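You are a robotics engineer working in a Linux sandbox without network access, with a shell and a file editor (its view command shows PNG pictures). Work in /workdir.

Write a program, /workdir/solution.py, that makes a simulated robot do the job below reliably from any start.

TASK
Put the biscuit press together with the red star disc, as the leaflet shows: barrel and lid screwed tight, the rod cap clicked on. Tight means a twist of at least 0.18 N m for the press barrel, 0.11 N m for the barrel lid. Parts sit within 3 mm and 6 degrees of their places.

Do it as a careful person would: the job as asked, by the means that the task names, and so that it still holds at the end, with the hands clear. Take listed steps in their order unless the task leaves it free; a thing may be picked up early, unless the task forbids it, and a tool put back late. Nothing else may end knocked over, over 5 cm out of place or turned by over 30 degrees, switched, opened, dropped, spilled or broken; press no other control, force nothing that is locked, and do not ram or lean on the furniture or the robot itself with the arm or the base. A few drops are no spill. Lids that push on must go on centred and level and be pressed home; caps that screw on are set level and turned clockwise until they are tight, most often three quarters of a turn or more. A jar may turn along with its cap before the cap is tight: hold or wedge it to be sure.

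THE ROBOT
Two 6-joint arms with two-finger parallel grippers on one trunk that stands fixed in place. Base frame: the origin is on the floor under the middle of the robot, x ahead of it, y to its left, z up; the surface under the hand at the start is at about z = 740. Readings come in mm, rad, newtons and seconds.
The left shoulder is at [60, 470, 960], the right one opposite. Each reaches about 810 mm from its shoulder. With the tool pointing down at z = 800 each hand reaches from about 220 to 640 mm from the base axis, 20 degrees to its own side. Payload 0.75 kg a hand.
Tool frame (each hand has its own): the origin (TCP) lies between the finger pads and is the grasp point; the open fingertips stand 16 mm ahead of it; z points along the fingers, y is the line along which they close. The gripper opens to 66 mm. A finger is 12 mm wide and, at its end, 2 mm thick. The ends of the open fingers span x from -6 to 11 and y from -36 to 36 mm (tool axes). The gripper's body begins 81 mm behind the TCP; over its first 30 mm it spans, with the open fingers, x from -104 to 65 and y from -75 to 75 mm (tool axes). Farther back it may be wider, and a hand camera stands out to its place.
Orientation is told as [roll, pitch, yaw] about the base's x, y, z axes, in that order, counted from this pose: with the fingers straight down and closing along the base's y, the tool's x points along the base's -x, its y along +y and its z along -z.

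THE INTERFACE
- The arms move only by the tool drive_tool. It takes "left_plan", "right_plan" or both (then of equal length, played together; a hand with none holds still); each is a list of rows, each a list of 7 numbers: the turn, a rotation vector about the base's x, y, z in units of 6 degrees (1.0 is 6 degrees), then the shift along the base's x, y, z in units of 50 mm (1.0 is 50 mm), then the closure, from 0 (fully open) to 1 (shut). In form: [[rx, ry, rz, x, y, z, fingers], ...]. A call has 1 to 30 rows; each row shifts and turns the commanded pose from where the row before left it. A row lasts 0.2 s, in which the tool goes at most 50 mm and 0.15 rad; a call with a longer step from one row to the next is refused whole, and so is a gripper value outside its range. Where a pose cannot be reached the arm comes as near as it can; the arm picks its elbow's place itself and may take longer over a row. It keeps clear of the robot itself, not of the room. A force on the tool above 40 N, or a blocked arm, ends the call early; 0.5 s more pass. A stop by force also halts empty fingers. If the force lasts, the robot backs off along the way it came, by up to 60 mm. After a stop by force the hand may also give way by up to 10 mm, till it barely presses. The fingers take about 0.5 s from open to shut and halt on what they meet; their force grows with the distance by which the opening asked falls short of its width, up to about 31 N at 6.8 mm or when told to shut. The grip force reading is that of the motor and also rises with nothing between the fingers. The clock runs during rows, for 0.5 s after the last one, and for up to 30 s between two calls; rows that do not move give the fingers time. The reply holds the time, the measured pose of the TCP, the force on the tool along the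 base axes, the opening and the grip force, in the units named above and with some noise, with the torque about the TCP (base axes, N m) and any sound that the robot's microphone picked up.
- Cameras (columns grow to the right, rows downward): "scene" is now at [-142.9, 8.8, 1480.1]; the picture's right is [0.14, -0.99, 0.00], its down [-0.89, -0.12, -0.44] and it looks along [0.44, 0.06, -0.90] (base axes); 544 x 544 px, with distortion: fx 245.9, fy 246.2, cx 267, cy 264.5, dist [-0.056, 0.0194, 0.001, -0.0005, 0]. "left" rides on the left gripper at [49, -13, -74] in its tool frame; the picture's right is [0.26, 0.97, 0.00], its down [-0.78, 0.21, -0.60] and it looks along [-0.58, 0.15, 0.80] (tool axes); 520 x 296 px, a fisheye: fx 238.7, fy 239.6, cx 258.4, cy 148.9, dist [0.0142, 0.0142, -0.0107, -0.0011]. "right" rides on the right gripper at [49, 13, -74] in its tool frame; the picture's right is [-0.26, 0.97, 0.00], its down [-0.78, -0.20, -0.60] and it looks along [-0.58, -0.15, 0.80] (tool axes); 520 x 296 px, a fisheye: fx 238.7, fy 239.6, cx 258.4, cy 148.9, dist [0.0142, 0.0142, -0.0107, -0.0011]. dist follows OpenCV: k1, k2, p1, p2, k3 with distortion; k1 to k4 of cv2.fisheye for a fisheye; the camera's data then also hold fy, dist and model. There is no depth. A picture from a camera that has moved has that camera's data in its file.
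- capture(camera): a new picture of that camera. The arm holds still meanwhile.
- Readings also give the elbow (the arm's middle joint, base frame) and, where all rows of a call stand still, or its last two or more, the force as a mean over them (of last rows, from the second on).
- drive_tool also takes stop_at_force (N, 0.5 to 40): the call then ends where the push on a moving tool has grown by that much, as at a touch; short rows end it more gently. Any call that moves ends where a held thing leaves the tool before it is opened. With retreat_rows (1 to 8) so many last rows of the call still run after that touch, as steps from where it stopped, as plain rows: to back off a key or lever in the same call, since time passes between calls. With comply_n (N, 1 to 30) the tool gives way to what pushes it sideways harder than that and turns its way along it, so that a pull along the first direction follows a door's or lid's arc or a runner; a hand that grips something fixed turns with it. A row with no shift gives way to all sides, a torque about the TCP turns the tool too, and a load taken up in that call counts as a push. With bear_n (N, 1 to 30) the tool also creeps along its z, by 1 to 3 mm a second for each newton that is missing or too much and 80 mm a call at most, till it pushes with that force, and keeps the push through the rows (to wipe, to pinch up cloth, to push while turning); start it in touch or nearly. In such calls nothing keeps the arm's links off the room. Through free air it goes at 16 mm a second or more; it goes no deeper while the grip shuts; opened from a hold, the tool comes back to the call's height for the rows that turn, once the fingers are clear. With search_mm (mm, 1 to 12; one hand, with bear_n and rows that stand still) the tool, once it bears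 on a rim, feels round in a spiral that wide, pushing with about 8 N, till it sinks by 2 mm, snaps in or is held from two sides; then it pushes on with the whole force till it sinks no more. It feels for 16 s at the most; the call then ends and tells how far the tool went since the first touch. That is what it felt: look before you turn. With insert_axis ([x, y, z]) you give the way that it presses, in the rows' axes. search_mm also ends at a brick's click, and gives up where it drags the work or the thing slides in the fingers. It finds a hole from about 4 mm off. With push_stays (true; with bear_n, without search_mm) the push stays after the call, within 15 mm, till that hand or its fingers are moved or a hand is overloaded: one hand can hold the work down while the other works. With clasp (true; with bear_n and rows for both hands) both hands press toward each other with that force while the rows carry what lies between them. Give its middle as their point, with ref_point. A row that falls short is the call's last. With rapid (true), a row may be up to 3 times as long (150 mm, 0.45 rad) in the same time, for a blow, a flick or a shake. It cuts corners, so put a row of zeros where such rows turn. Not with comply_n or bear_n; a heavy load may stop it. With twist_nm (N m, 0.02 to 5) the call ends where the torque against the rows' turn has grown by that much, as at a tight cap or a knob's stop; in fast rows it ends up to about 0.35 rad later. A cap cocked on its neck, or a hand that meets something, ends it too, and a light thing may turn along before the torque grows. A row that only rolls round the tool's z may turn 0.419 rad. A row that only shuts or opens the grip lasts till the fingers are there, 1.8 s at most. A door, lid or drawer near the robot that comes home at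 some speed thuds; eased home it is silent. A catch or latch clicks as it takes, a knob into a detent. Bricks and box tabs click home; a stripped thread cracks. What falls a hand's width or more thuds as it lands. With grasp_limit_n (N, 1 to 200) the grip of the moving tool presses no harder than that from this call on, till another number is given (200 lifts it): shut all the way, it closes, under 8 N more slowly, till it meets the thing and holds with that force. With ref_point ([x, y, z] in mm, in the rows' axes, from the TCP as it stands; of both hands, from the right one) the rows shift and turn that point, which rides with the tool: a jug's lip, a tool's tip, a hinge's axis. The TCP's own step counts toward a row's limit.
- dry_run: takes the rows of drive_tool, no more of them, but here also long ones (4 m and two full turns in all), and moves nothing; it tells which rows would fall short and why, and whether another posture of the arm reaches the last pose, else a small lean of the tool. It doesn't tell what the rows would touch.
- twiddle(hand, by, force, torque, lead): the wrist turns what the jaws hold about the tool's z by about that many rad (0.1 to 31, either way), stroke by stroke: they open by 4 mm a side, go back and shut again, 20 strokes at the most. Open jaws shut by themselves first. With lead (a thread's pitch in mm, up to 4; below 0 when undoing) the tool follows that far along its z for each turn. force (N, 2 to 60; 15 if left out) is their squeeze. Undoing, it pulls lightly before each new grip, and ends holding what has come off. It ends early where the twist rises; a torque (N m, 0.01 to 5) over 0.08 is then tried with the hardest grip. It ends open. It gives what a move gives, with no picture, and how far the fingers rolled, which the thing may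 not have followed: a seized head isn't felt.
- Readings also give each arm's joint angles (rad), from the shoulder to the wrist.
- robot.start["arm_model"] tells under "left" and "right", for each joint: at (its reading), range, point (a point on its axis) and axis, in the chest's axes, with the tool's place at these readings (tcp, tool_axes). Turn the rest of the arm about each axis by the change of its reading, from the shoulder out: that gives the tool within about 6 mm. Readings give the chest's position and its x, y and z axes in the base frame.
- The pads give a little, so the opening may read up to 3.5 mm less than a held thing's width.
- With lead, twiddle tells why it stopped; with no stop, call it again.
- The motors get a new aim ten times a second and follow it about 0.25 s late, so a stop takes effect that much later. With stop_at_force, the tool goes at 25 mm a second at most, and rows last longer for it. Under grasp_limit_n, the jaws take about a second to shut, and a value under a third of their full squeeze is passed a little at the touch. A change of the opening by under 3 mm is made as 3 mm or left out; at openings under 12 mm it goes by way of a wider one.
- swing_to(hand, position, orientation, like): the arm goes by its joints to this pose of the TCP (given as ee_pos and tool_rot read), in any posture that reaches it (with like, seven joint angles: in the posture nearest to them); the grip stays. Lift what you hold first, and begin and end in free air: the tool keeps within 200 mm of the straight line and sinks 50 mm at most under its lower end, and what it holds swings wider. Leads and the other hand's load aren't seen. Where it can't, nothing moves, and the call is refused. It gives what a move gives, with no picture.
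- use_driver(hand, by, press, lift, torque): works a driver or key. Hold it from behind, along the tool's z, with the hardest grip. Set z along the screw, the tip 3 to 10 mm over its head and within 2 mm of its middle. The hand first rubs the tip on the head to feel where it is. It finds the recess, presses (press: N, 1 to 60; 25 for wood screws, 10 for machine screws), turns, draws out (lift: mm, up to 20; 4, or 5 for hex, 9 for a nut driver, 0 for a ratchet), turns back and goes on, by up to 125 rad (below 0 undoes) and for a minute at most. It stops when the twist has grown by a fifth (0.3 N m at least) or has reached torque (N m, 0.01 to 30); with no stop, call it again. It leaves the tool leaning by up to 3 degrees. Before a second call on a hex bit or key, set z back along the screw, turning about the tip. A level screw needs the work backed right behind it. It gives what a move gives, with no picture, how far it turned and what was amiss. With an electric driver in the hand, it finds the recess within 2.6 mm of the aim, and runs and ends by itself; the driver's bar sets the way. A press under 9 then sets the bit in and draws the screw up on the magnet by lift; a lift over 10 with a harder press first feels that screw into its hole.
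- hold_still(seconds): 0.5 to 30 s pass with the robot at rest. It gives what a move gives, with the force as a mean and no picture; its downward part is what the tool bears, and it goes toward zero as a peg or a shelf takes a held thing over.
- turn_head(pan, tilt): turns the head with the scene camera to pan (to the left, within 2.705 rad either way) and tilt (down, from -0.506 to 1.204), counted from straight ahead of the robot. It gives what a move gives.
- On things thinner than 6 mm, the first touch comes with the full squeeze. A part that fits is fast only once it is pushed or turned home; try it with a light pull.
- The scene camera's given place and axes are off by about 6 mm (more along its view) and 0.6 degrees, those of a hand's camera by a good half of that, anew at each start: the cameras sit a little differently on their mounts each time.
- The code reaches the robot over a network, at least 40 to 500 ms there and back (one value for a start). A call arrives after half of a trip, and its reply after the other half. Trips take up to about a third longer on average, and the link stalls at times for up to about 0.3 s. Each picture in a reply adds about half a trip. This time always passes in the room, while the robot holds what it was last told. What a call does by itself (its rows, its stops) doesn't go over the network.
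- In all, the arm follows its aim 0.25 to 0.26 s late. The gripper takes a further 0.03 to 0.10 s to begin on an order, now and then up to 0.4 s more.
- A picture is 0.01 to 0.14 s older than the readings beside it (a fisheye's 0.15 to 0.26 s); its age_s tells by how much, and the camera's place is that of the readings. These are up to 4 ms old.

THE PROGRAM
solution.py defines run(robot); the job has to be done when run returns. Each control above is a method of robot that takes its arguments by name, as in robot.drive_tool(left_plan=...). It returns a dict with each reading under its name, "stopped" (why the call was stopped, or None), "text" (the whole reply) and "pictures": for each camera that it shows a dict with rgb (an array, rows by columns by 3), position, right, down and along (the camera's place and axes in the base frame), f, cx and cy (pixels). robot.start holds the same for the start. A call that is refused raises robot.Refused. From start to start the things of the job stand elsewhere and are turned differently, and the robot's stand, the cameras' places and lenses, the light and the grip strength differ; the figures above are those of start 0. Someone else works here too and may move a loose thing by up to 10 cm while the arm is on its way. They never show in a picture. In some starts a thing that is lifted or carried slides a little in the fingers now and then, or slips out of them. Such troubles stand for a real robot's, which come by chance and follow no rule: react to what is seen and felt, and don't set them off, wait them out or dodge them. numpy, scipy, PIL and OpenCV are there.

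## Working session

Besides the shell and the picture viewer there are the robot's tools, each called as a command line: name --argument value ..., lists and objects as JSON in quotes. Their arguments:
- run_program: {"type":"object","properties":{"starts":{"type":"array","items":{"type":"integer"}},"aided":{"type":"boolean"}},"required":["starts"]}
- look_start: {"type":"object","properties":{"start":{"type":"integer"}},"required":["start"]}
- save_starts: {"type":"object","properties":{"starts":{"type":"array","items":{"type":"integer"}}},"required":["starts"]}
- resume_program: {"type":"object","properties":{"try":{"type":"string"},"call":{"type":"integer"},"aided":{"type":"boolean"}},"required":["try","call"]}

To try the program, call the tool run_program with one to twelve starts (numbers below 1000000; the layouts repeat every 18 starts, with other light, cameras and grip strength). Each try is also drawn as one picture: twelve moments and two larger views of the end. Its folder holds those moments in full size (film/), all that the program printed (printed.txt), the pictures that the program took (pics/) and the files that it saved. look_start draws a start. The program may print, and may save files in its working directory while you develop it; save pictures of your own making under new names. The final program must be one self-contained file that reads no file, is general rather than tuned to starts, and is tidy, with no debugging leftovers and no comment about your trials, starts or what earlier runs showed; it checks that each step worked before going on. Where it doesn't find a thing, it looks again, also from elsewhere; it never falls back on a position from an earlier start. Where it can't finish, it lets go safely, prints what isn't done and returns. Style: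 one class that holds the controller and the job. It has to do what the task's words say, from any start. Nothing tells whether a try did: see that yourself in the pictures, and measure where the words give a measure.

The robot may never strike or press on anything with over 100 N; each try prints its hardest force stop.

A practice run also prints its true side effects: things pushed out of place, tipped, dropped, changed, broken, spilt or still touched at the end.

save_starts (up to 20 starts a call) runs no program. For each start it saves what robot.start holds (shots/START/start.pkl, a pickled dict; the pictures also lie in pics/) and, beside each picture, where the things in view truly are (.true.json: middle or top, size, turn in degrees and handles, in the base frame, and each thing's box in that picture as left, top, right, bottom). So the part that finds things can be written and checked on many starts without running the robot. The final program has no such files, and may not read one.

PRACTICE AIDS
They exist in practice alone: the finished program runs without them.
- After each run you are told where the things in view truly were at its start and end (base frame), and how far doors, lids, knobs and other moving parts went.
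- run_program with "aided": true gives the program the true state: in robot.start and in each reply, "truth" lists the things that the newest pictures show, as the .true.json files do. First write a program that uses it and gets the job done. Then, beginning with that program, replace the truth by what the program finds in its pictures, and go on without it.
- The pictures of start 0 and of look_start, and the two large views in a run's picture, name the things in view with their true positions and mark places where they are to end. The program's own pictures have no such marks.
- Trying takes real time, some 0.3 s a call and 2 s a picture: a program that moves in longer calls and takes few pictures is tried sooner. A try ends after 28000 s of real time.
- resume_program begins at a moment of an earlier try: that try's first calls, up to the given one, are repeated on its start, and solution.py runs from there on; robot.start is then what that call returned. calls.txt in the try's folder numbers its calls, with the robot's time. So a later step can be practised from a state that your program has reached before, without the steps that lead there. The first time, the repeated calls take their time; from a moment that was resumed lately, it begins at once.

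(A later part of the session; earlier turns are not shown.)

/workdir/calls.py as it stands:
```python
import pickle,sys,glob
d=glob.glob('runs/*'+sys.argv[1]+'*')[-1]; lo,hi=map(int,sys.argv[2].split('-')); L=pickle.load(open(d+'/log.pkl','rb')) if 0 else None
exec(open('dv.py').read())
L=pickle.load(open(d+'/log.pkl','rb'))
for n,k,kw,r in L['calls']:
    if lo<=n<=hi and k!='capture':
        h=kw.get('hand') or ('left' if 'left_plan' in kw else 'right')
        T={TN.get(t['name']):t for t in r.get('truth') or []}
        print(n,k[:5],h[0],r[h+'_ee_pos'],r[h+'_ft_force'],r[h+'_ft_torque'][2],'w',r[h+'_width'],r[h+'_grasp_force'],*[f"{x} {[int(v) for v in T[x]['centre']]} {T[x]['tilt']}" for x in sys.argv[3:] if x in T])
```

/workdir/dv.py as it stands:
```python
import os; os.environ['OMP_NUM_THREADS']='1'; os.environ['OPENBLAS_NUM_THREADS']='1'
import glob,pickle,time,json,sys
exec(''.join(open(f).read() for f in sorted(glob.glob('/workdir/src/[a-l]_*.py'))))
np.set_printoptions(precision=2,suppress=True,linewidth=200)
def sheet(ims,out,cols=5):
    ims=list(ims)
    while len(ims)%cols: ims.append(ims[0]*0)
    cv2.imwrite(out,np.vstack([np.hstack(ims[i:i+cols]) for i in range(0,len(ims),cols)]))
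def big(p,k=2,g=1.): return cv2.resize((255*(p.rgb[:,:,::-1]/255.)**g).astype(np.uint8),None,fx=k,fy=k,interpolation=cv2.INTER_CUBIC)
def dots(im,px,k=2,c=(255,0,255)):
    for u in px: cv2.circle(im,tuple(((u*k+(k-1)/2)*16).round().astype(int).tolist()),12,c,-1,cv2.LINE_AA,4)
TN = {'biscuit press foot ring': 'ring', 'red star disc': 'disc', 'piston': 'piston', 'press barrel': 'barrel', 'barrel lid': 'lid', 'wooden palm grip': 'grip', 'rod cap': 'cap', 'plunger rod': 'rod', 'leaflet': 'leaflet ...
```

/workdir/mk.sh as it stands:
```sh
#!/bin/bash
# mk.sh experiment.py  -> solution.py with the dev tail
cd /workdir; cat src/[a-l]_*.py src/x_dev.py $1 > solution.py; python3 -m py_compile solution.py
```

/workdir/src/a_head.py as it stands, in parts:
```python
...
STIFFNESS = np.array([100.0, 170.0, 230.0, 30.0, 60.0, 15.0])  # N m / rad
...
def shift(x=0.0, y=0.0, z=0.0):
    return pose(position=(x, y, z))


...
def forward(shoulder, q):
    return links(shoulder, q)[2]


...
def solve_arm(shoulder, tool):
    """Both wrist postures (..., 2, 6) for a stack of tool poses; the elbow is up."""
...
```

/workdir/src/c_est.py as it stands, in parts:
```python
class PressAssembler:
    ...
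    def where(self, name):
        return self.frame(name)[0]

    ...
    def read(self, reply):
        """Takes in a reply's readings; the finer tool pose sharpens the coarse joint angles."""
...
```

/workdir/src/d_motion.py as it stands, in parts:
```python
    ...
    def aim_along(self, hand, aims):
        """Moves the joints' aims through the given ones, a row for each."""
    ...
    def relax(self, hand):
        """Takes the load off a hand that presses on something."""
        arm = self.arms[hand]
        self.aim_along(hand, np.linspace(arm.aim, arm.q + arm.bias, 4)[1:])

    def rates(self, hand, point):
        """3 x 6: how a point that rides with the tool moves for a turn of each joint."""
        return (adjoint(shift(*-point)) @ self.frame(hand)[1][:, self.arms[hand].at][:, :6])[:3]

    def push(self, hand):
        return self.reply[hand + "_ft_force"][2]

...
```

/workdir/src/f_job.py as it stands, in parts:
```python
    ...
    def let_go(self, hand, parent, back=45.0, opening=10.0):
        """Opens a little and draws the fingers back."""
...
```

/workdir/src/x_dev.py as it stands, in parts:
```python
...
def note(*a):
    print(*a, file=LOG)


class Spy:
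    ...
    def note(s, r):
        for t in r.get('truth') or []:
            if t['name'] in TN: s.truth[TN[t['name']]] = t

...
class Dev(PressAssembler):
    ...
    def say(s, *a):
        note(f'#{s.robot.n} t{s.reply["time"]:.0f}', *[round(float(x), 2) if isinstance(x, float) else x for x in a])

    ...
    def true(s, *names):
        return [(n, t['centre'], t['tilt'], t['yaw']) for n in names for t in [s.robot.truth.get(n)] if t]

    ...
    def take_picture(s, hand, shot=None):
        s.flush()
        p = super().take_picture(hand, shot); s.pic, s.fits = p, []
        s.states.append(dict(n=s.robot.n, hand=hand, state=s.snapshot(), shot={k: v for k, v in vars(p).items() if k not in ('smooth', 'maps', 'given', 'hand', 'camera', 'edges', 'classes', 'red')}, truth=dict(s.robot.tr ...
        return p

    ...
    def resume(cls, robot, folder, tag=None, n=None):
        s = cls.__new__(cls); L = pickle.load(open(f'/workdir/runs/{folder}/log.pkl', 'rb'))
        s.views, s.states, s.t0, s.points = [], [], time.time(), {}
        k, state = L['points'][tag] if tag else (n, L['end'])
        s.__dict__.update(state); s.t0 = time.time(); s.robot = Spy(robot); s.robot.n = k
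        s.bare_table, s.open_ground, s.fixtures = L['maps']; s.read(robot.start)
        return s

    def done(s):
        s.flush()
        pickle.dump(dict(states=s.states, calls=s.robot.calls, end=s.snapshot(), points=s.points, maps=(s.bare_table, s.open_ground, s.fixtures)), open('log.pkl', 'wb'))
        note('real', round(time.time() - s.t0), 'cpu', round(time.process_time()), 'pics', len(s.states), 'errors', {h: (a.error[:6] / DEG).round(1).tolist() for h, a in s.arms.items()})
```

View /workdir/runs/016_start39/film.png

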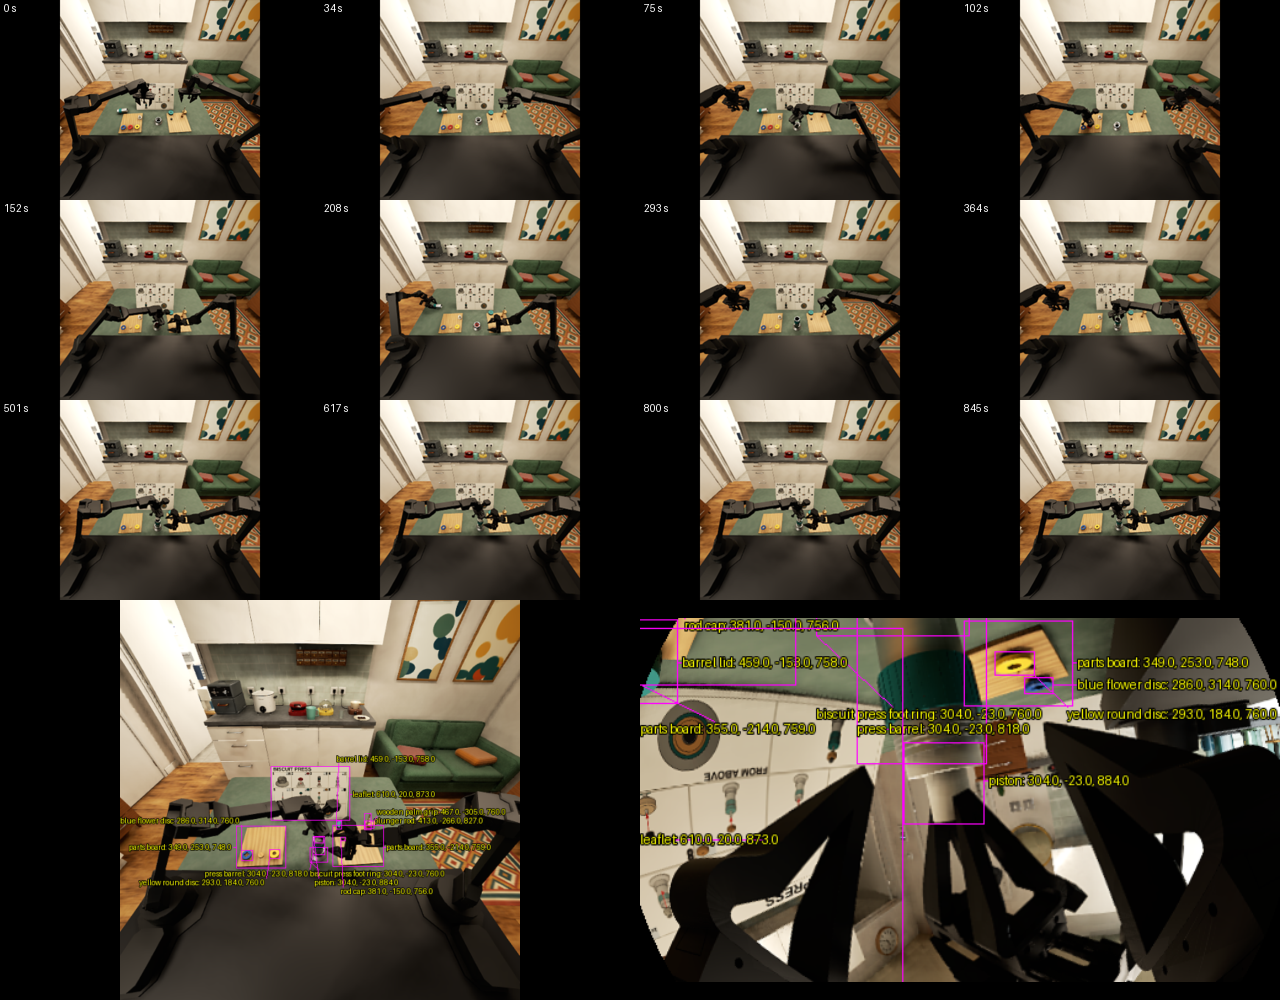

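```bash
cd /workdir && python3 calls.py 016_start39 230-256 piston barrel; sed -n '/CHECKPOINT tighten_barrel/,$p' runs/016_start41/log.txt | cut -c1-230 | grep -v '^#[0-9]* t[0-9]* [lr] ' | head -40
```

```text
230 drive l [301.9, -2.3, 912.7] [2.4, -2.8, -0.5] -0.01 w 20.4 30.9 piston [299, -9, 888] 0 barrel [299, -8, 818] 0
231 drive l [301.3, -1.2, 912.2] [-1.0, 0.4, 0.1] 0.0 w 20.4 30.6 piston [298, -8, 888] 1 barrel [299, -8, 818] 0
232 drive l [302.5, -1.6, 912.2] [0.9, -3.7, 0.0] -0.03 w 20.4 30.9 piston [299, -8, 888] 0 barrel [299, -8, 818] 0
233 drive l [302.0, -2.0, 912.5] [0.4, 0.5, -0.4] 0.01 w 20.4 31.3 piston [298, -9, 888] 0 barrel [299, -8, 818] 0
236 drive l [302.2, -2.1, 913.0] [1.5, -3.1, -0.5] -0.02 w 20.4 30.6 piston [299, -9, 888] 0 barrel [299, -8, 818] 0
237 drive l [301.7, -1.8, 908.6] [0.0, -0.2, 4.8] 0.01 w 20.4 30.6 piston [299, -8, 884] 1 barrel [299, -8, 818] 0
238 drive l [302.2, -2.4, 906.5] [-2.0, 5.0, 6.3] 0.0 w 20.4 31.4 piston [299, -9, 882] 1 barrel [299, -8, 818] 0
239 drive l [301.9, -1.8, 906.5] [-0.4, 0.2, -1.7] 0.01 w 20.4 31.2 piston [299, -8, 882] 1 barrel [299, -8, 818] 0
242 drive l [300.6, -1.4, 907.0] [0.2, -1.0, -4.1] -0.02 w 20.4 31.7 piston [297, -8, 882] 1 barrel [297, -8, 818] 0
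243 drive l [301.2, -3.2, 908.5] [1.8, -3.0, -4.0] -0.02 w 20.4 31.0 piston [298, -10, 884] 1 barrel [298, -10, 820] 1
244 drive l [301.4, -1.1, 916.0] [0.7, -1.1, -3.2] 0.02 w 20.4 30.6 piston [298, -8, 891] 1 barrel [298, -8, 827] 1
245 drive l [301.8, -1.5, 917.3] [-1.3, 2.2, -5.3] 0.05 w 20.4 30.9 piston [299, -8, 893] 0 barrel [299, -9, 828] 1
246 drive l [301.7, -3.4, 912.9] [0.6, -2.5, -4.0] -0.03 w 20.4 31.3 piston [298, -10, 889] 0 barrel [299, -11, 824] 1
247 drive l [302.0, -2.5, 913.0] [-1.4, 1.2, -5.4] -0.01 w 20.4 30.8 piston [299, -9, 889] 1 barrel [299, -10, 824] 1
248 drive l [301.9, -2.3, 912.9] [0.3, -0.3, -4.3] 0.02 w 20.4 31.5 piston [299, -9, 888] 1 barrel [299, -9, 824] 1
251 drive l [302.3, -5.2, 911.9] [-0.6, -0.2, -4.9] 0.0 w 20.4 31.2 piston [299, -12, 888] 1 barrel [299, -14, 823] 2
252 drive l [302.2, -4.6, 911.1] [2.0, -3.5, -3.8] 0.04 w 20.4 30.5 piston [299, -12, 887] 1 barrel [299, -14, 822] 2
253 drive l [302.7, -4.6, 910.7] [1.6, -2.2, -3.1] 0.02 w 20.4 30.9 piston [299, -12, 886] 1 barrel [300, -14, 822] 2
256 drive l [303.1, -5.5, 911.0] [1.3, -4.5, -3.3] 0.02 w 20.4 31.2 piston [300, -13, 887] 1 barrel [300, -15, 822] 3
#202 t433 CHECKPOINT tighten_barrel
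#202 t433 plan piston left cost 0.3 lean -12 w 42 [-0.6  0.5  1.6  0.2  0.8 -0.4]
#217 t471 grip piston at [0.7 0.1 1.5] axis [-12.   0. -56.]
#218 t473    width 20.2 21.2
#229 t495 miss [ 1.6  2.7 20. ] 0.34
#235 t504 miss [0.  0.2 2.4] 0.38
#236 t507 sank piston 128 [  0.   -0.4 126.1] [0.4, 1.3, 6.5] [('piston', [312.0, -5.0, 884.0], 2, -119.0), ('ring', [312.0, -5.0, 760.0], 0, 107.0)]
#237 t509 sank piston 128 [  0.2  -0.4 126. ] [-1.0, 2.3, 5.0] [('piston', [312.0, -5.0, 884.0], 2, -119.0), ('ring', [312.0, -5.0, 760.0], 0, 107.0)]
#240 t511 miss [-0.6  0.2 -3.6] 0.29
#244 t515 miss [-0.1 -0.5  0.5] 0.04
#248 t524 sank piston 128 [  0.9  -0.7 127.2] [-2.2, 2.1, 3.9] [('piston', [312.0, -7.0, 885.0], 1, -119.0), ('ring', [312.0, -6.0, 760.0], 0, 107.0)]
#249 t525 sank piston 128 [  0.4  -0.6 126.2] [-1.1, 3.0, 4.4] [('piston', [312.0, -6.0, 884.0], 1, -118.0), ('ring', [312.0, -6.0, 760.0], 0, 107.0)]
#252 t527 miss [ 2.7 -2.7  4. ] 0.83
#262 t542 miss [ 1.4 -0.2  1.9] 0.41
#271 t558 sank piston 128 [ -0.3  -0.5 125.4] [-1.0, 2.5, 3.5] [('piston', [311.0, -6.0, 884.0], 2, -118.0), ('ring', [312.0, -6.0, 760.0], 0, 108.0)]
#272 t560 sank piston 128 [ -0.1  -0.5 125.4] [-2.7, 3.8, 5.1] [('piston', [312.0, -6.0, 884.0], 2, -118.0), ('ring', [312.0, -6.0, 760.0], 0, 108.0)]
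#275 t561 miss [-0.6  0.8 -3.9] 0.54
#284 t574 miss [-0.2 -0.4  1.1] 0.16
#285 t577 sank piston 128 [  0.2  -0.4 125.8] [-1.5, 4.7, 3.5] [('piston', [312.0, -7.0, 884.0], 2, -117.0), ('ring', [312.0, -6.0, 760.0], 0, 108.0)]
#286 t579 sank piston 128 [  0.6  -0.5 124.9] [0.8, 1.2, 7.1] [('piston', [312.0, -7.0, 883.0], 2, -117.0), ('ring', [312.0, -6.0, 760.0], 0, 108.0)]
#289 t580 miss [-0.  -0.6 -5.8] 0.35
#299 t595 miss [-7.3 11.5  2.2] 0.22
#309 t610 miss [1.7 0.1 1.3] 0.12
#314 t616 miss [ 0.1 -0.4  1.7] 0.26
#315 t619 sank piston 128 [ -0.1  -0.2 126.4] [-1.1, 0.2, 3.1] [('piston', [312.0, -21.0, 884.0], 2, -116.0), ('ring', [312.0, -21.0, 760.0], 0, 110.0)]
#316 t621 sank piston 128 [  0.1  -0.3 126.2] [-0.8, 2.9, 2.9] [('piston', [312.0, -21.0, 884.0], 2, -116.0), ('ring', [312.0, -21.0, 760.0], 0, 110.0)]
#319 t622 miss [ 0.1  0.2 -4.1] 0.68
#329 t637 miss [ 0.2 -0.8  1.8] 0.52
#338 t653 sank piston 128 [  0.1  -0.5 125.8] [0.3, 0.5, 5.4] [('piston', [311.0, -20.0, 884.0], 2, -115.0), ('ring', [311.0, -20.0, 760.0], 0, 110.0)]
#339 t655 sank piston 128 [  0.2  -0.5 125.7] [-0.2, 2.2, 7.1] [('piston', [311.0, -20.0, 884.0], 2, -115.0), ('ring', [311.0, -20.0, 760.0], 0, 110.0)]
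#342 t657 miss [-1.   0.6 -4.3] 1.26
#352 t672 miss [ 2.3 -0.4  0.7] 0.69
#355 t674 miss [0.3 0.  0.7] 1.02
#356 t677 sank piston 128 [  0.8   0.3 125.4] [-3.0, 5.6, 1.0] [('piston', [312.0, -21.0, 884.0], 3, -114.0), ('ring', [311.0, -20.0, 760.0], 0, 110.0)]
#357 t679 sank piston 128 [  1.3   0.  125.1] [-0.2, 1.5, 4.5] [('piston', [312.0, -21.0, 884.0], 2, -114.0), ('ring', [311.0, -20.0, 760.0], 0, 110.0)]
#360 t681 miss [ 0.7 -0.6 -4.8] 1.67
#365 t687 miss [ 1.2 -0.4  2.3] 1.36
#374 t703 sank piston 128 [  0.8   0.  126. ] [-0.5, 2.7, 2.1] [('piston', [312.0, -20.0, 884.0], 3, -112.0), ('ring', [311.0, -19.0, 760.0], 0, 110.0)]
#375 t705 sank piston 128 [  0.7  -0.  125.2] [-0.6, 0.6, 4.1] [('piston', [312.0, -20.0, 884.0], 3, -112.0), ('ring', [311.0, -20.0, 760.0], 0, 110.0)]
#378 t707 miss [ 0.3  0.8 -4.6] 2.16
```

```bash
cd /workdir && ls -la v runs | head -100; cat e1.py
```

```text
runs:
total 164
drwxr-xr-x 41 agent agent 4096 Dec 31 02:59 .
drwxr-xr-x 10 agent agent 4096 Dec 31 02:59 ..
drwxr-xr-x  3 agent agent 4096 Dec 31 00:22 002_start1
drwxr-xr-x  4 agent agent 4096 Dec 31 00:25 003_start0
drwxr-xr-x  4 agent agent 4096 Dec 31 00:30 004_start1
drwxr-xr-x  4 agent agent 4096 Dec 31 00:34 005_start11
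drwxr-xr-x  4 agent agent 4096 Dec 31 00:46 006_start10
drwxr-xr-x  4 agent agent 4096 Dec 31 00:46 006_start2
drwxr-xr-x  4 agent agent 4096 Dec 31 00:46 006_start4
drwxr-xr-x  4 agent agent 4096 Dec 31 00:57 007_start0
drwxr-xr-x  4 agent agent 4096 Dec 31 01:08 008_start18
drwxr-xr-x  4 agent agent 4096 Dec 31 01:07 008_start19
drwxr-xr-x  4 agent agent 4096 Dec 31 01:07 008_start20
drwxr-xr-x  4 agent agent 4096 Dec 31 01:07 008_start21
drwxr-xr-x  4 agent agent 4096 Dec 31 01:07 008_start22
drwxr-xr-x  4 agent agent 4096 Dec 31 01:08 008_start23
drwxr-xr-x  4 agent agent 4096 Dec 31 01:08 008_start24
drwxr-xr-x  4 agent agent 4096 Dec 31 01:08 008_start25
drwxr-xr-x  4 agent agent 4096 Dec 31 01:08 008_start26
drwxr-xr-x  4 agent agent 4096 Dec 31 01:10 009_start27
drwxr-xr-x  4 agent agent 4096 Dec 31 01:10 009_start28
drwxr-xr-x  4 agent agent 4096 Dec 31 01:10 009_start29
drwxr-xr-x  4 agent agent 4096 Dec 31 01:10 009_start30
drwxr-xr-x  4 agent agent 4096 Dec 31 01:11 009_start31
drwxr-xr-x  4 agent agent 4096 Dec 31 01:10 009_start32
drwxr-xr-x  4 agent agent 4096 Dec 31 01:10 009_start33
drwxr-xr-x  4 agent agent 4096 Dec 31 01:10 009_start34
drwxr-xr-x  4 agent agent 4096 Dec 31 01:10 009_start35
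drwxr-xr-x  4 agent agent 4096 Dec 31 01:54 010_start37
drwxr-xr-x  4 agent agent 4096 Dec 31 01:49 010_start39
drwxr-xr-x  4 agent agent 4096 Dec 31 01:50 010_start48
drwxr-xr-x  4 agent agent 4096 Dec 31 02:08 011_start39
drwxr-xr-x  4 agent agent 4096 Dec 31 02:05 011_start41
drwxr-xr-x  4 agent agent 4096 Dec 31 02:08 011_start48
drwxr-xr-x  3 agent agent 4096 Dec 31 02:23 012_start39
drwxr-xr-x  3 agent agent 4096 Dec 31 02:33 013_start39
drwxr-xr-x  4 agent agent 4096 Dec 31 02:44 014_start39
drwxr-xr-x  4 agent agent 4096 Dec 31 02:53 015_start39
drwxr-xr-x  4 agent agent 4096 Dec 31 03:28 016_start39
drwxr-xr-x  4 agent agent 4096 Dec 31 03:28 016_start41
drwxr-xr-x  4 agent agent 4096 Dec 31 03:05 016_start48

v:
total 15768
drwxr-xr-x  2 agent agent    4096 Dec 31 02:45 .
drwxr-xr-x 10 agent agent    4096 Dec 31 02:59 ..
-rw-r--r--  1 agent agent 3175832 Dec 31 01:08 a.png
-rw-r--r--  1 agent agent 2367363 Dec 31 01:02 b.png
-rw-r--r--  1 agent agent 2250061 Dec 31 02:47 m.png
-rw-r--r--  1 agent agent  149015 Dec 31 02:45 stiff.pkl
-rw-r--r--  1 agent agent  452202 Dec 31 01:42 surv0.pkl
-rw-r--r--  1 agent agent  452201 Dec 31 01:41 surv1.pkl
-rw-r--r--  1 agent agent  452203 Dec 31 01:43 surv10.pkl
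-rw-r--r--  1 agent agent  452218 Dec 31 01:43 surv11.pkl
-rw-r--r--  1 agent agent  452218 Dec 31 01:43 surv12.pkl
-rw-r--r--  1 agent agent  452219 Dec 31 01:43 surv13.pkl
-rw-r--r--  1 agent agent  452218 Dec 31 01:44 surv14.pkl
-rw-r--r--  1 agent agent  452219 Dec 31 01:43 surv15.pkl
-rw-r--r--  1 agent agent  452220 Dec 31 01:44 surv16.pkl
-rw-r--r--  1 agent agent  454839 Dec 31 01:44 surv17.pkl
-rw-r--r--  1 agent agent  452219 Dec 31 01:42 surv2.pkl
-rw-r--r--  1 agent agent  452200 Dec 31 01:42 surv3.pkl
-rw-r--r--  1 agent agent  452218 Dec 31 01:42 surv4.pkl
-rw-r--r--  1 agent agent  452220 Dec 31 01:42 surv5.pkl
-rw-r--r--  1 agent agent  452218 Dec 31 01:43 surv6.pkl
-rw-r--r--  1 agent agent  452217 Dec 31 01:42 surv7.pkl
-rw-r--r--  1 agent agent  452219 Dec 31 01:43 surv8.pkl
-rw-r--r--  1 agent agent  452220 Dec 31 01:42 surv9.pkl
def run(robot):
    import pickle
    np.set_printoptions(precision=2, suppress=True, linewidth=200)
    m = Motion(robot)
    m.goto('left', toolpose([270, 260, 950], -45, 0), 0)
    m.goto('right', toolpose([260, -130, 930], 60, 0), 0)
    # left camera looks sideways at the right hand
    m.goto('left', toolpose([290, 110, 960], -100, 75), 0)
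    for spin in (-160, -120, -75, -30, 15, 60, 105, 150):
        m.goto('right', toolpose([260, -130, 930], 60, 0, spin), 0)
        m.snap('left', 'shape')
    m.snap('scene', 'shape')
    m.grip('right', 1.0)
    for spin in (60, -30):
        m.goto('right', toolpose([260, -130, 930], 60, 0, spin), 0)
        m.snap('left', 'shape')
    m.grip('right', 0.0)
    m.goto('right', toolpose([260, -300, 1000], 40, 0), 0)
    m.goto('left', toolpose([290, 110, 900], -55, 0), 0)
    m.snap('scene')
    ring = [t for t in m.log[-1]['truth'] if 'ring' in t['name']][0]['centre']
    m.goto('left', toolpose([ring[0] - 12, ring[1] + 5, 830], -55, 0), 1)
    a = m.arms['left']; q0 = a.q.copy()
    m.snap('scene'); m.snap('left', 'b0')
    for j in range(6):
        for d in (.012, .024, .012, 0, -.012, 0):
            q = a.q.copy(); q[j] = q0[j] + d
            m.swing('left', q); print(j, d, np.round(1e3 * (a.q - q), 0))
            m.snap('left', f'b{j}')
    pickle.dump(m.log, open('log.pkl', 'wb'))
```

```bash
cd /workdir && ls runs/003_start0/pics runs/004_start1/pics | head -60; python3 - <<'EOF'
import cv2,glob,numpy as np
fs=sorted(glob.glob('/workdir/runs/003_start0/pics/*_left.png')+glob.glob('/workdir/runs/003_start0/pics/*_right.png'))
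ims=[cv2.resize(cv2.imread(f),None,fx=.6,fy=.6)[::-1,::-1].copy() for f in fs][:24]
for im,f in zip(ims,fs): cv2.putText(im,f.split('/')[-1],(3,12),0,.45,(0,255,255),1)
while len(ims)%4: ims.append(ims[0]*0)
cv2.imwrite('/workdir/v/m.png',np.vstack([np.hstack(ims[i:i+4]) for i in range(0,len(ims),4)]))
EOF
```

```text
runs/003_start0/pics:
000_left.json
000_left.png
000_right.json
000_right.png
000_scene.json
000_scene.png
005_scene.json
005_scene.png
007_right.json
007_right.png
009_right.json
009_right.png
012_right.json
012_right.png
014_right.json
014_right.png
018_left.json
018_left.png
020_left.json
020_left.png
023_left.json
023_left.png
025_left.json
025_left.png
027_left.json
027_left.png
030_left.json
030_left.png
032_left.json
032_left.png
034_left.json
034_left.png
038_right.json
038_right.png
040_right.json
040_right.png
043_right.json
043_right.png
046_right.json
046_right.png

runs/004_start1/pics:
000_left.json
000_left.png
000_right.json
000_right.png
000_scene.json
000_scene.png
```

View /workdir/v/m.png

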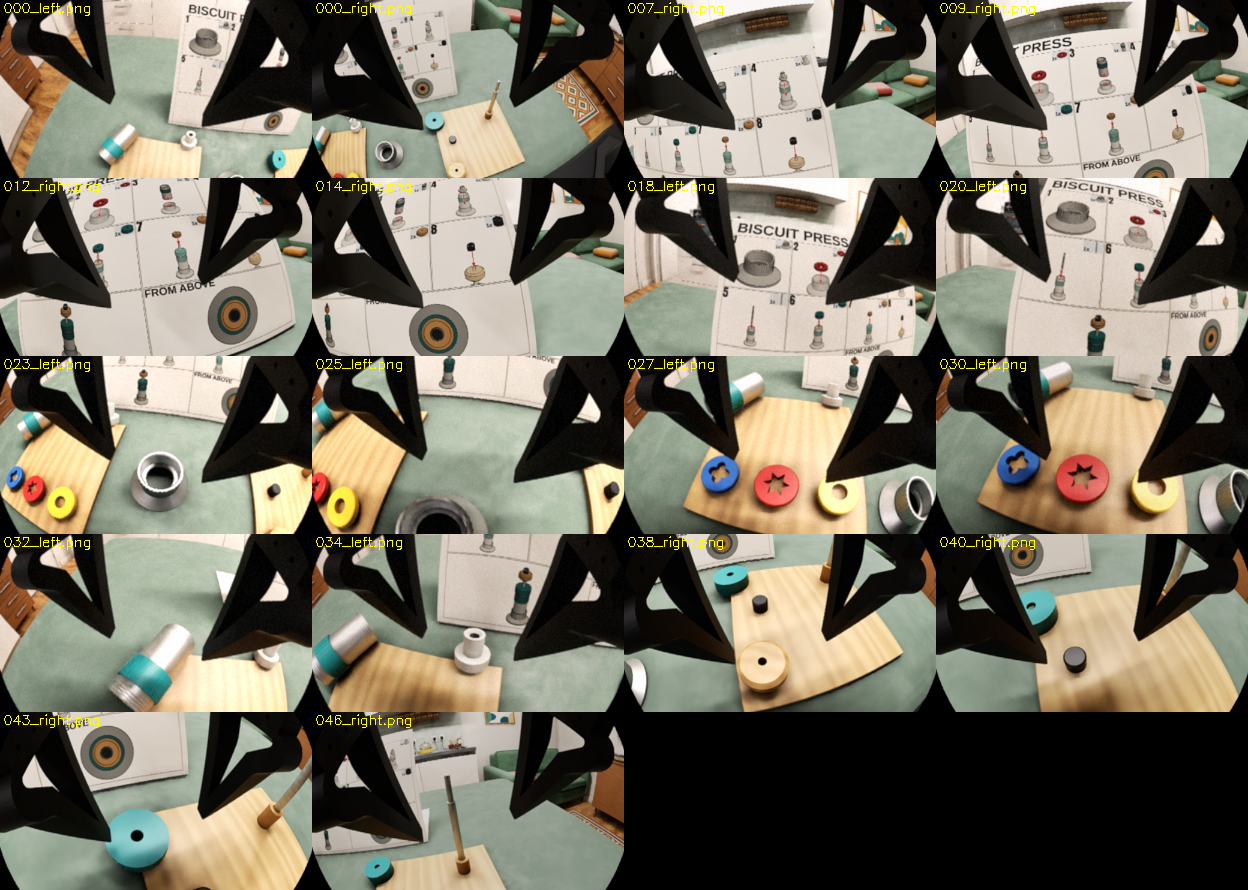

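```bash
cd /workdir && python3 - <<'EOF'
import cv2,glob,numpy as np
def L(n): return cv2.imread(f'/workdir/runs/003_start0/pics/{n}.png')[::-1,::-1]
def C(n,cx,cy,w=36,h=54,k=6):
    im=L(n); cx=int(cx/.6); cy=int(cy/.6); im=cv2.copyMakeBorder(im,80,80,80,80,0)
    return cv2.resize(im[cy+80-h:cy+80+h,cx+80-w:cx+80+w],None,fx=k/1.4,fy=k/1.4,interpolation=cv2.INTER_LANCZOS4)
a=[C('007_right',161,90),C('018_left',98,148),C('018_left',195,152),C('012_right',182,75)]
b=[C('020_left',159,155),C('012_right',67,150),C('034_left',209,65),C('014_right',162,82)]
cv2.imwrite('/workdir/v/m.png',np.vstack([np.hstack(a),np.hstack(b)]))
EOF
```

```text
(no output)
```

View /workdir/v/m.png

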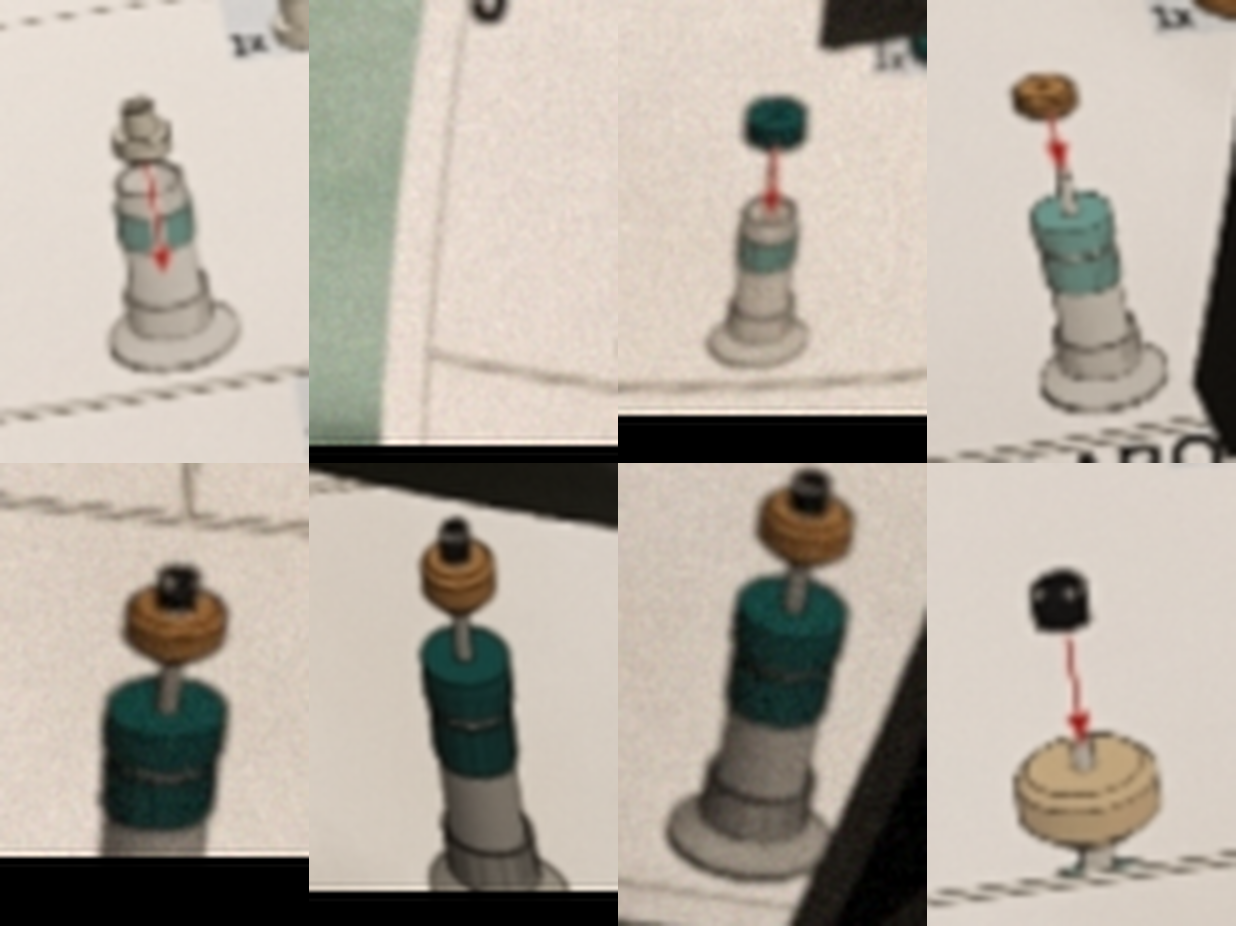

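```bash
cd /workdir && python3 - <<'EOF'
import re
s=open('src/x_dev.py').read()
s=s.replace("k, state = L['points'][tag] if tag else (n, L['end'])","k, state = L['points'][tag] if tag else (n, next((x['state'] for x in L['states'] if x['n'] == n), L['end']))")
open('src/x_dev.py','w').write(s)
EOF
cat > e6.py <<'EOF'


def run(robot):
    a = Dev.resume(robot, '016_start39', n=240)
    h = 'left'; arm = a.arms[h]
    try:
        a.relax(h)
        share = -a.rates(h, a.where('piston')[:3, 3])[2] * 1e-3 / STIFFNESS
        for i in range(14):
            # slide down 2 mm along the axis by the aim
            before = arm.q.copy()
            t = shift(z=-2.0) @ forward(arm.shoulder, arm.aim)
            aim = solve_arm(arm.shoulder, t); aim = aim[np.abs(aim - arm.aim).sum(1).argmin()]
            aim = arm.aim + share * 3 if a.push(h) < 12 and i < 4 else aim
            a.aim_along(h, [aim] * 5)
            a.say('push', a.reply[h + '_ee_pos'], a.reply[h + '_ft_force'], a.reply[h + '_ft_torque'], a.true('piston', 'ring'))
            if a.push(h) > 26: break
        a.let_go(h, 'ring', opening=6)
        a.say('released', a.true('piston', 'ring'))
        a.take_picture(h); a.take_picture('right')
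    except Exception:
        note(traceback.format_exc())
    a.done()
EOF
./mk.sh e6.py
```

```text
(no output)
```

resume_program --try "016_start39" --call 240 --aided true

```text
start 39: the program ran to its end; ended at 550 s after 20 calls; force stops 0; side effects: none; picture: runs/017_start39/film.png
truly, at the start (base frame, mm): biscuit press foot ring middle [360.0, -16.0, 760.0], turned -42.0 degrees; red star disc middle [289.0, 249.0, 760.0], turned -87.0 degrees; piston middle [397.0, 174.0, 767.0], turned 94.0 degrees; plunger rod middle [413.0, -266.0, 827.0], turned -87.0 degrees; wooden palm grip middle [467.0, -305.0, 760.0], turned -109.0 degrees; press barrel middle [483.0, 379.0, 765.0], turned -79.0 degrees; barrel lid middle [459.0, -153.0, 758.0], turned 4.0 degrees; rod cap middle [381.0, -150.0, 756.0], turned 159.0 degrees; yellow round disc middle [293.0, 184.0, 760.0], turned -87.0 degrees; parts board middle [355.0, -214.0, 759.0], turned -87.0 degrees; parts board middle [349.0, 253.0, 748.0], turned -87.0 degrees; leaflet middle [610.0, 20.0, 873.0], turned -90.0 degrees; blue flower disc middle [286.0, 314.0, 760.0], turned -87.0 degrees
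truly, at the end (base frame, mm): biscuit press foot ring middle [298.0, -7.0, 760.0], turned -81.0 degrees; piston middle [298.0, -7.0, 863.0], turned 62.0 degrees; plunger rod middle [413.0, -266.0, 827.0], turned -87.0 degrees; wooden palm grip middle [467.0, -305.0, 760.0], turned -109.0 degrees; press barrel middle [298.0, -7.0, 818.0], turned -26.0 degrees; barrel lid middle [459.0, -153.0, 758.0], turned 4.0 degrees; rod cap middle [381.0, -150.0, 756.0], turned 159.0 degrees; parts board middle [355.0, -214.0, 759.0], turned -87.0 degrees; yellow round disc middle [293.0, 184.0, 760.0], turned -87.0 degrees; parts board middle [349.0, 253.0, 748.0], turned -87.0 degrees; leaflet middle [610.0, 20.0, 873.0], turned -90.0 degrees; blue flower disc middle [286.0, 314.0, 760.0], turned -87.0 degrees
```

```bash
cd /workdir; cat $(ls -d runs/* | tail -1)/log.txt | cut -c1-250
```

```text
#242 t524 push [301.9, -1.7, 906.6] [-0.5, 2.2, -0.1] [-0.06, -0.03, 0.04] [('piston', [299.0, -8.0, 882.0], 1, 63.0), ('ring', [299.0, -8.0, 760.0], 0, -81.0)]
#243 t525 push [301.8, -1.7, 906.6] [-0.3, 0.5, 2.5] [-0.17, -0.12, 0.04] [('piston', [299.0, -8.0, 882.0], 1, 63.0), ('ring', [299.0, -8.0, 760.0], 0, -81.0)]
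#244 t527 push [301.9, -1.6, 906.3] [1.4, -1.8, 7.5] [-0.03, -0.08, 0.03] [('piston', [299.0, -8.0, 882.0], 1, 63.0), ('ring', [299.0, -8.0, 760.0], 0, -81.0)]
#245 t528 push [301.4, -0.7, 904.9] [0.6, -0.2, 8.9] [-0.13, -0.18, 0.02] [('piston', [298.0, -7.0, 880.0], 0, 63.0), ('ring', [299.0, -8.0, 760.0], 0, -81.0)]
#246 t530 push [301.4, -0.8, 904.8] [1.6, -0.4, 9.8] [-0.08, -0.09, 0.02] [('piston', [298.0, -7.0, 880.0], 0, 63.0), ('ring', [299.0, -8.0, 760.0], 0, -81.0)]
#247 t532 push [301.6, -1.0, 903.9] [3.4, -3.5, 11.6] [0.04, -0.01, 0.01] [('piston', [298.0, -7.0, 879.0], 0, 63.0), ('ring', [299.0, -8.0, 760.0], 0, -81.0)]
#248 t533 push [301.6, -1.0, 903.5] [2.9, -1.7, 11.9] [0.1, 0.03, 0.01] [('piston', [298.0, -8.0, 879.0], 0, 62.0), ('ring', [299.0, -8.0, 760.0], 0, -81.0)]
#249 t535 push [301.7, -1.0, 901.3] [2.0, -3.3, 12.5] [0.08, 0.01, -0.04] [('piston', [298.0, -8.0, 877.0], 0, 62.0), ('ring', [299.0, -8.0, 760.0], 0, -81.0)]
#250 t536 push [301.7, -1.1, 899.6] [1.5, -1.5, 13.0] [0.08, 0.0, -0.03] [('piston', [298.0, -8.0, 875.0], 0, 62.0), ('ring', [299.0, -8.0, 760.0], 0, -81.0)]
#251 t538 push [302.0, -1.1, 897.1] [2.7, -1.7, 13.2] [0.11, 0.0, 0.0] [('piston', [298.0, -8.0, 873.0], 0, 62.0), ('ring', [299.0, -8.0, 760.0], 0, -81.0)]
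#252 t540 push [301.5, -1.0, 895.1] [2.3, -1.6, 11.9] [0.07, -0.04, 0.01] [('piston', [298.0, -8.0, 871.0], 0, 62.0), ('ring', [299.0, -8.0, 760.0], 0, -81.0)]
#253 t541 push [301.9, -1.1, 893.3] [1.3, -1.8, 12.7] [0.12, -0.01, 0.0] [('piston', [298.0, -8.0, 869.0], 0, 62.0), ('ring', [299.0, -8.0, 760.0], 0, -81.0)]
#254 t543 push [301.9, -1.2, 891.0] [1.0, -1.6, 12.2] [0.11, 0.01, -0.03] [('piston', [298.0, -8.0, 867.0], 0, 62.0), ('ring', [299.0, -8.0, 760.0], 0, -81.0)]
#255 t544 push [301.9, -1.6, 889.0] [1.9, -1.3, 13.3] [0.11, -0.02, -0.03] [('piston', [299.0, -8.0, 865.0], 0, 62.0), ('ring', [299.0, -8.0, 760.0], 0, -81.0)]
#258 t550 released [('piston', [298.0, -7.0, 863.0], 0, 62.0), ('ring', [298.0, -7.0, 760.0], 0, -81.0)]
real 78 cpu 2 pics 2 errors {'left': [-1.0, 0.1, 0.3, 3.9, -2.0, 4.0], 'right': [0.2, 0.1, -0.4, 0.8, -2.6, 0.8]}
```

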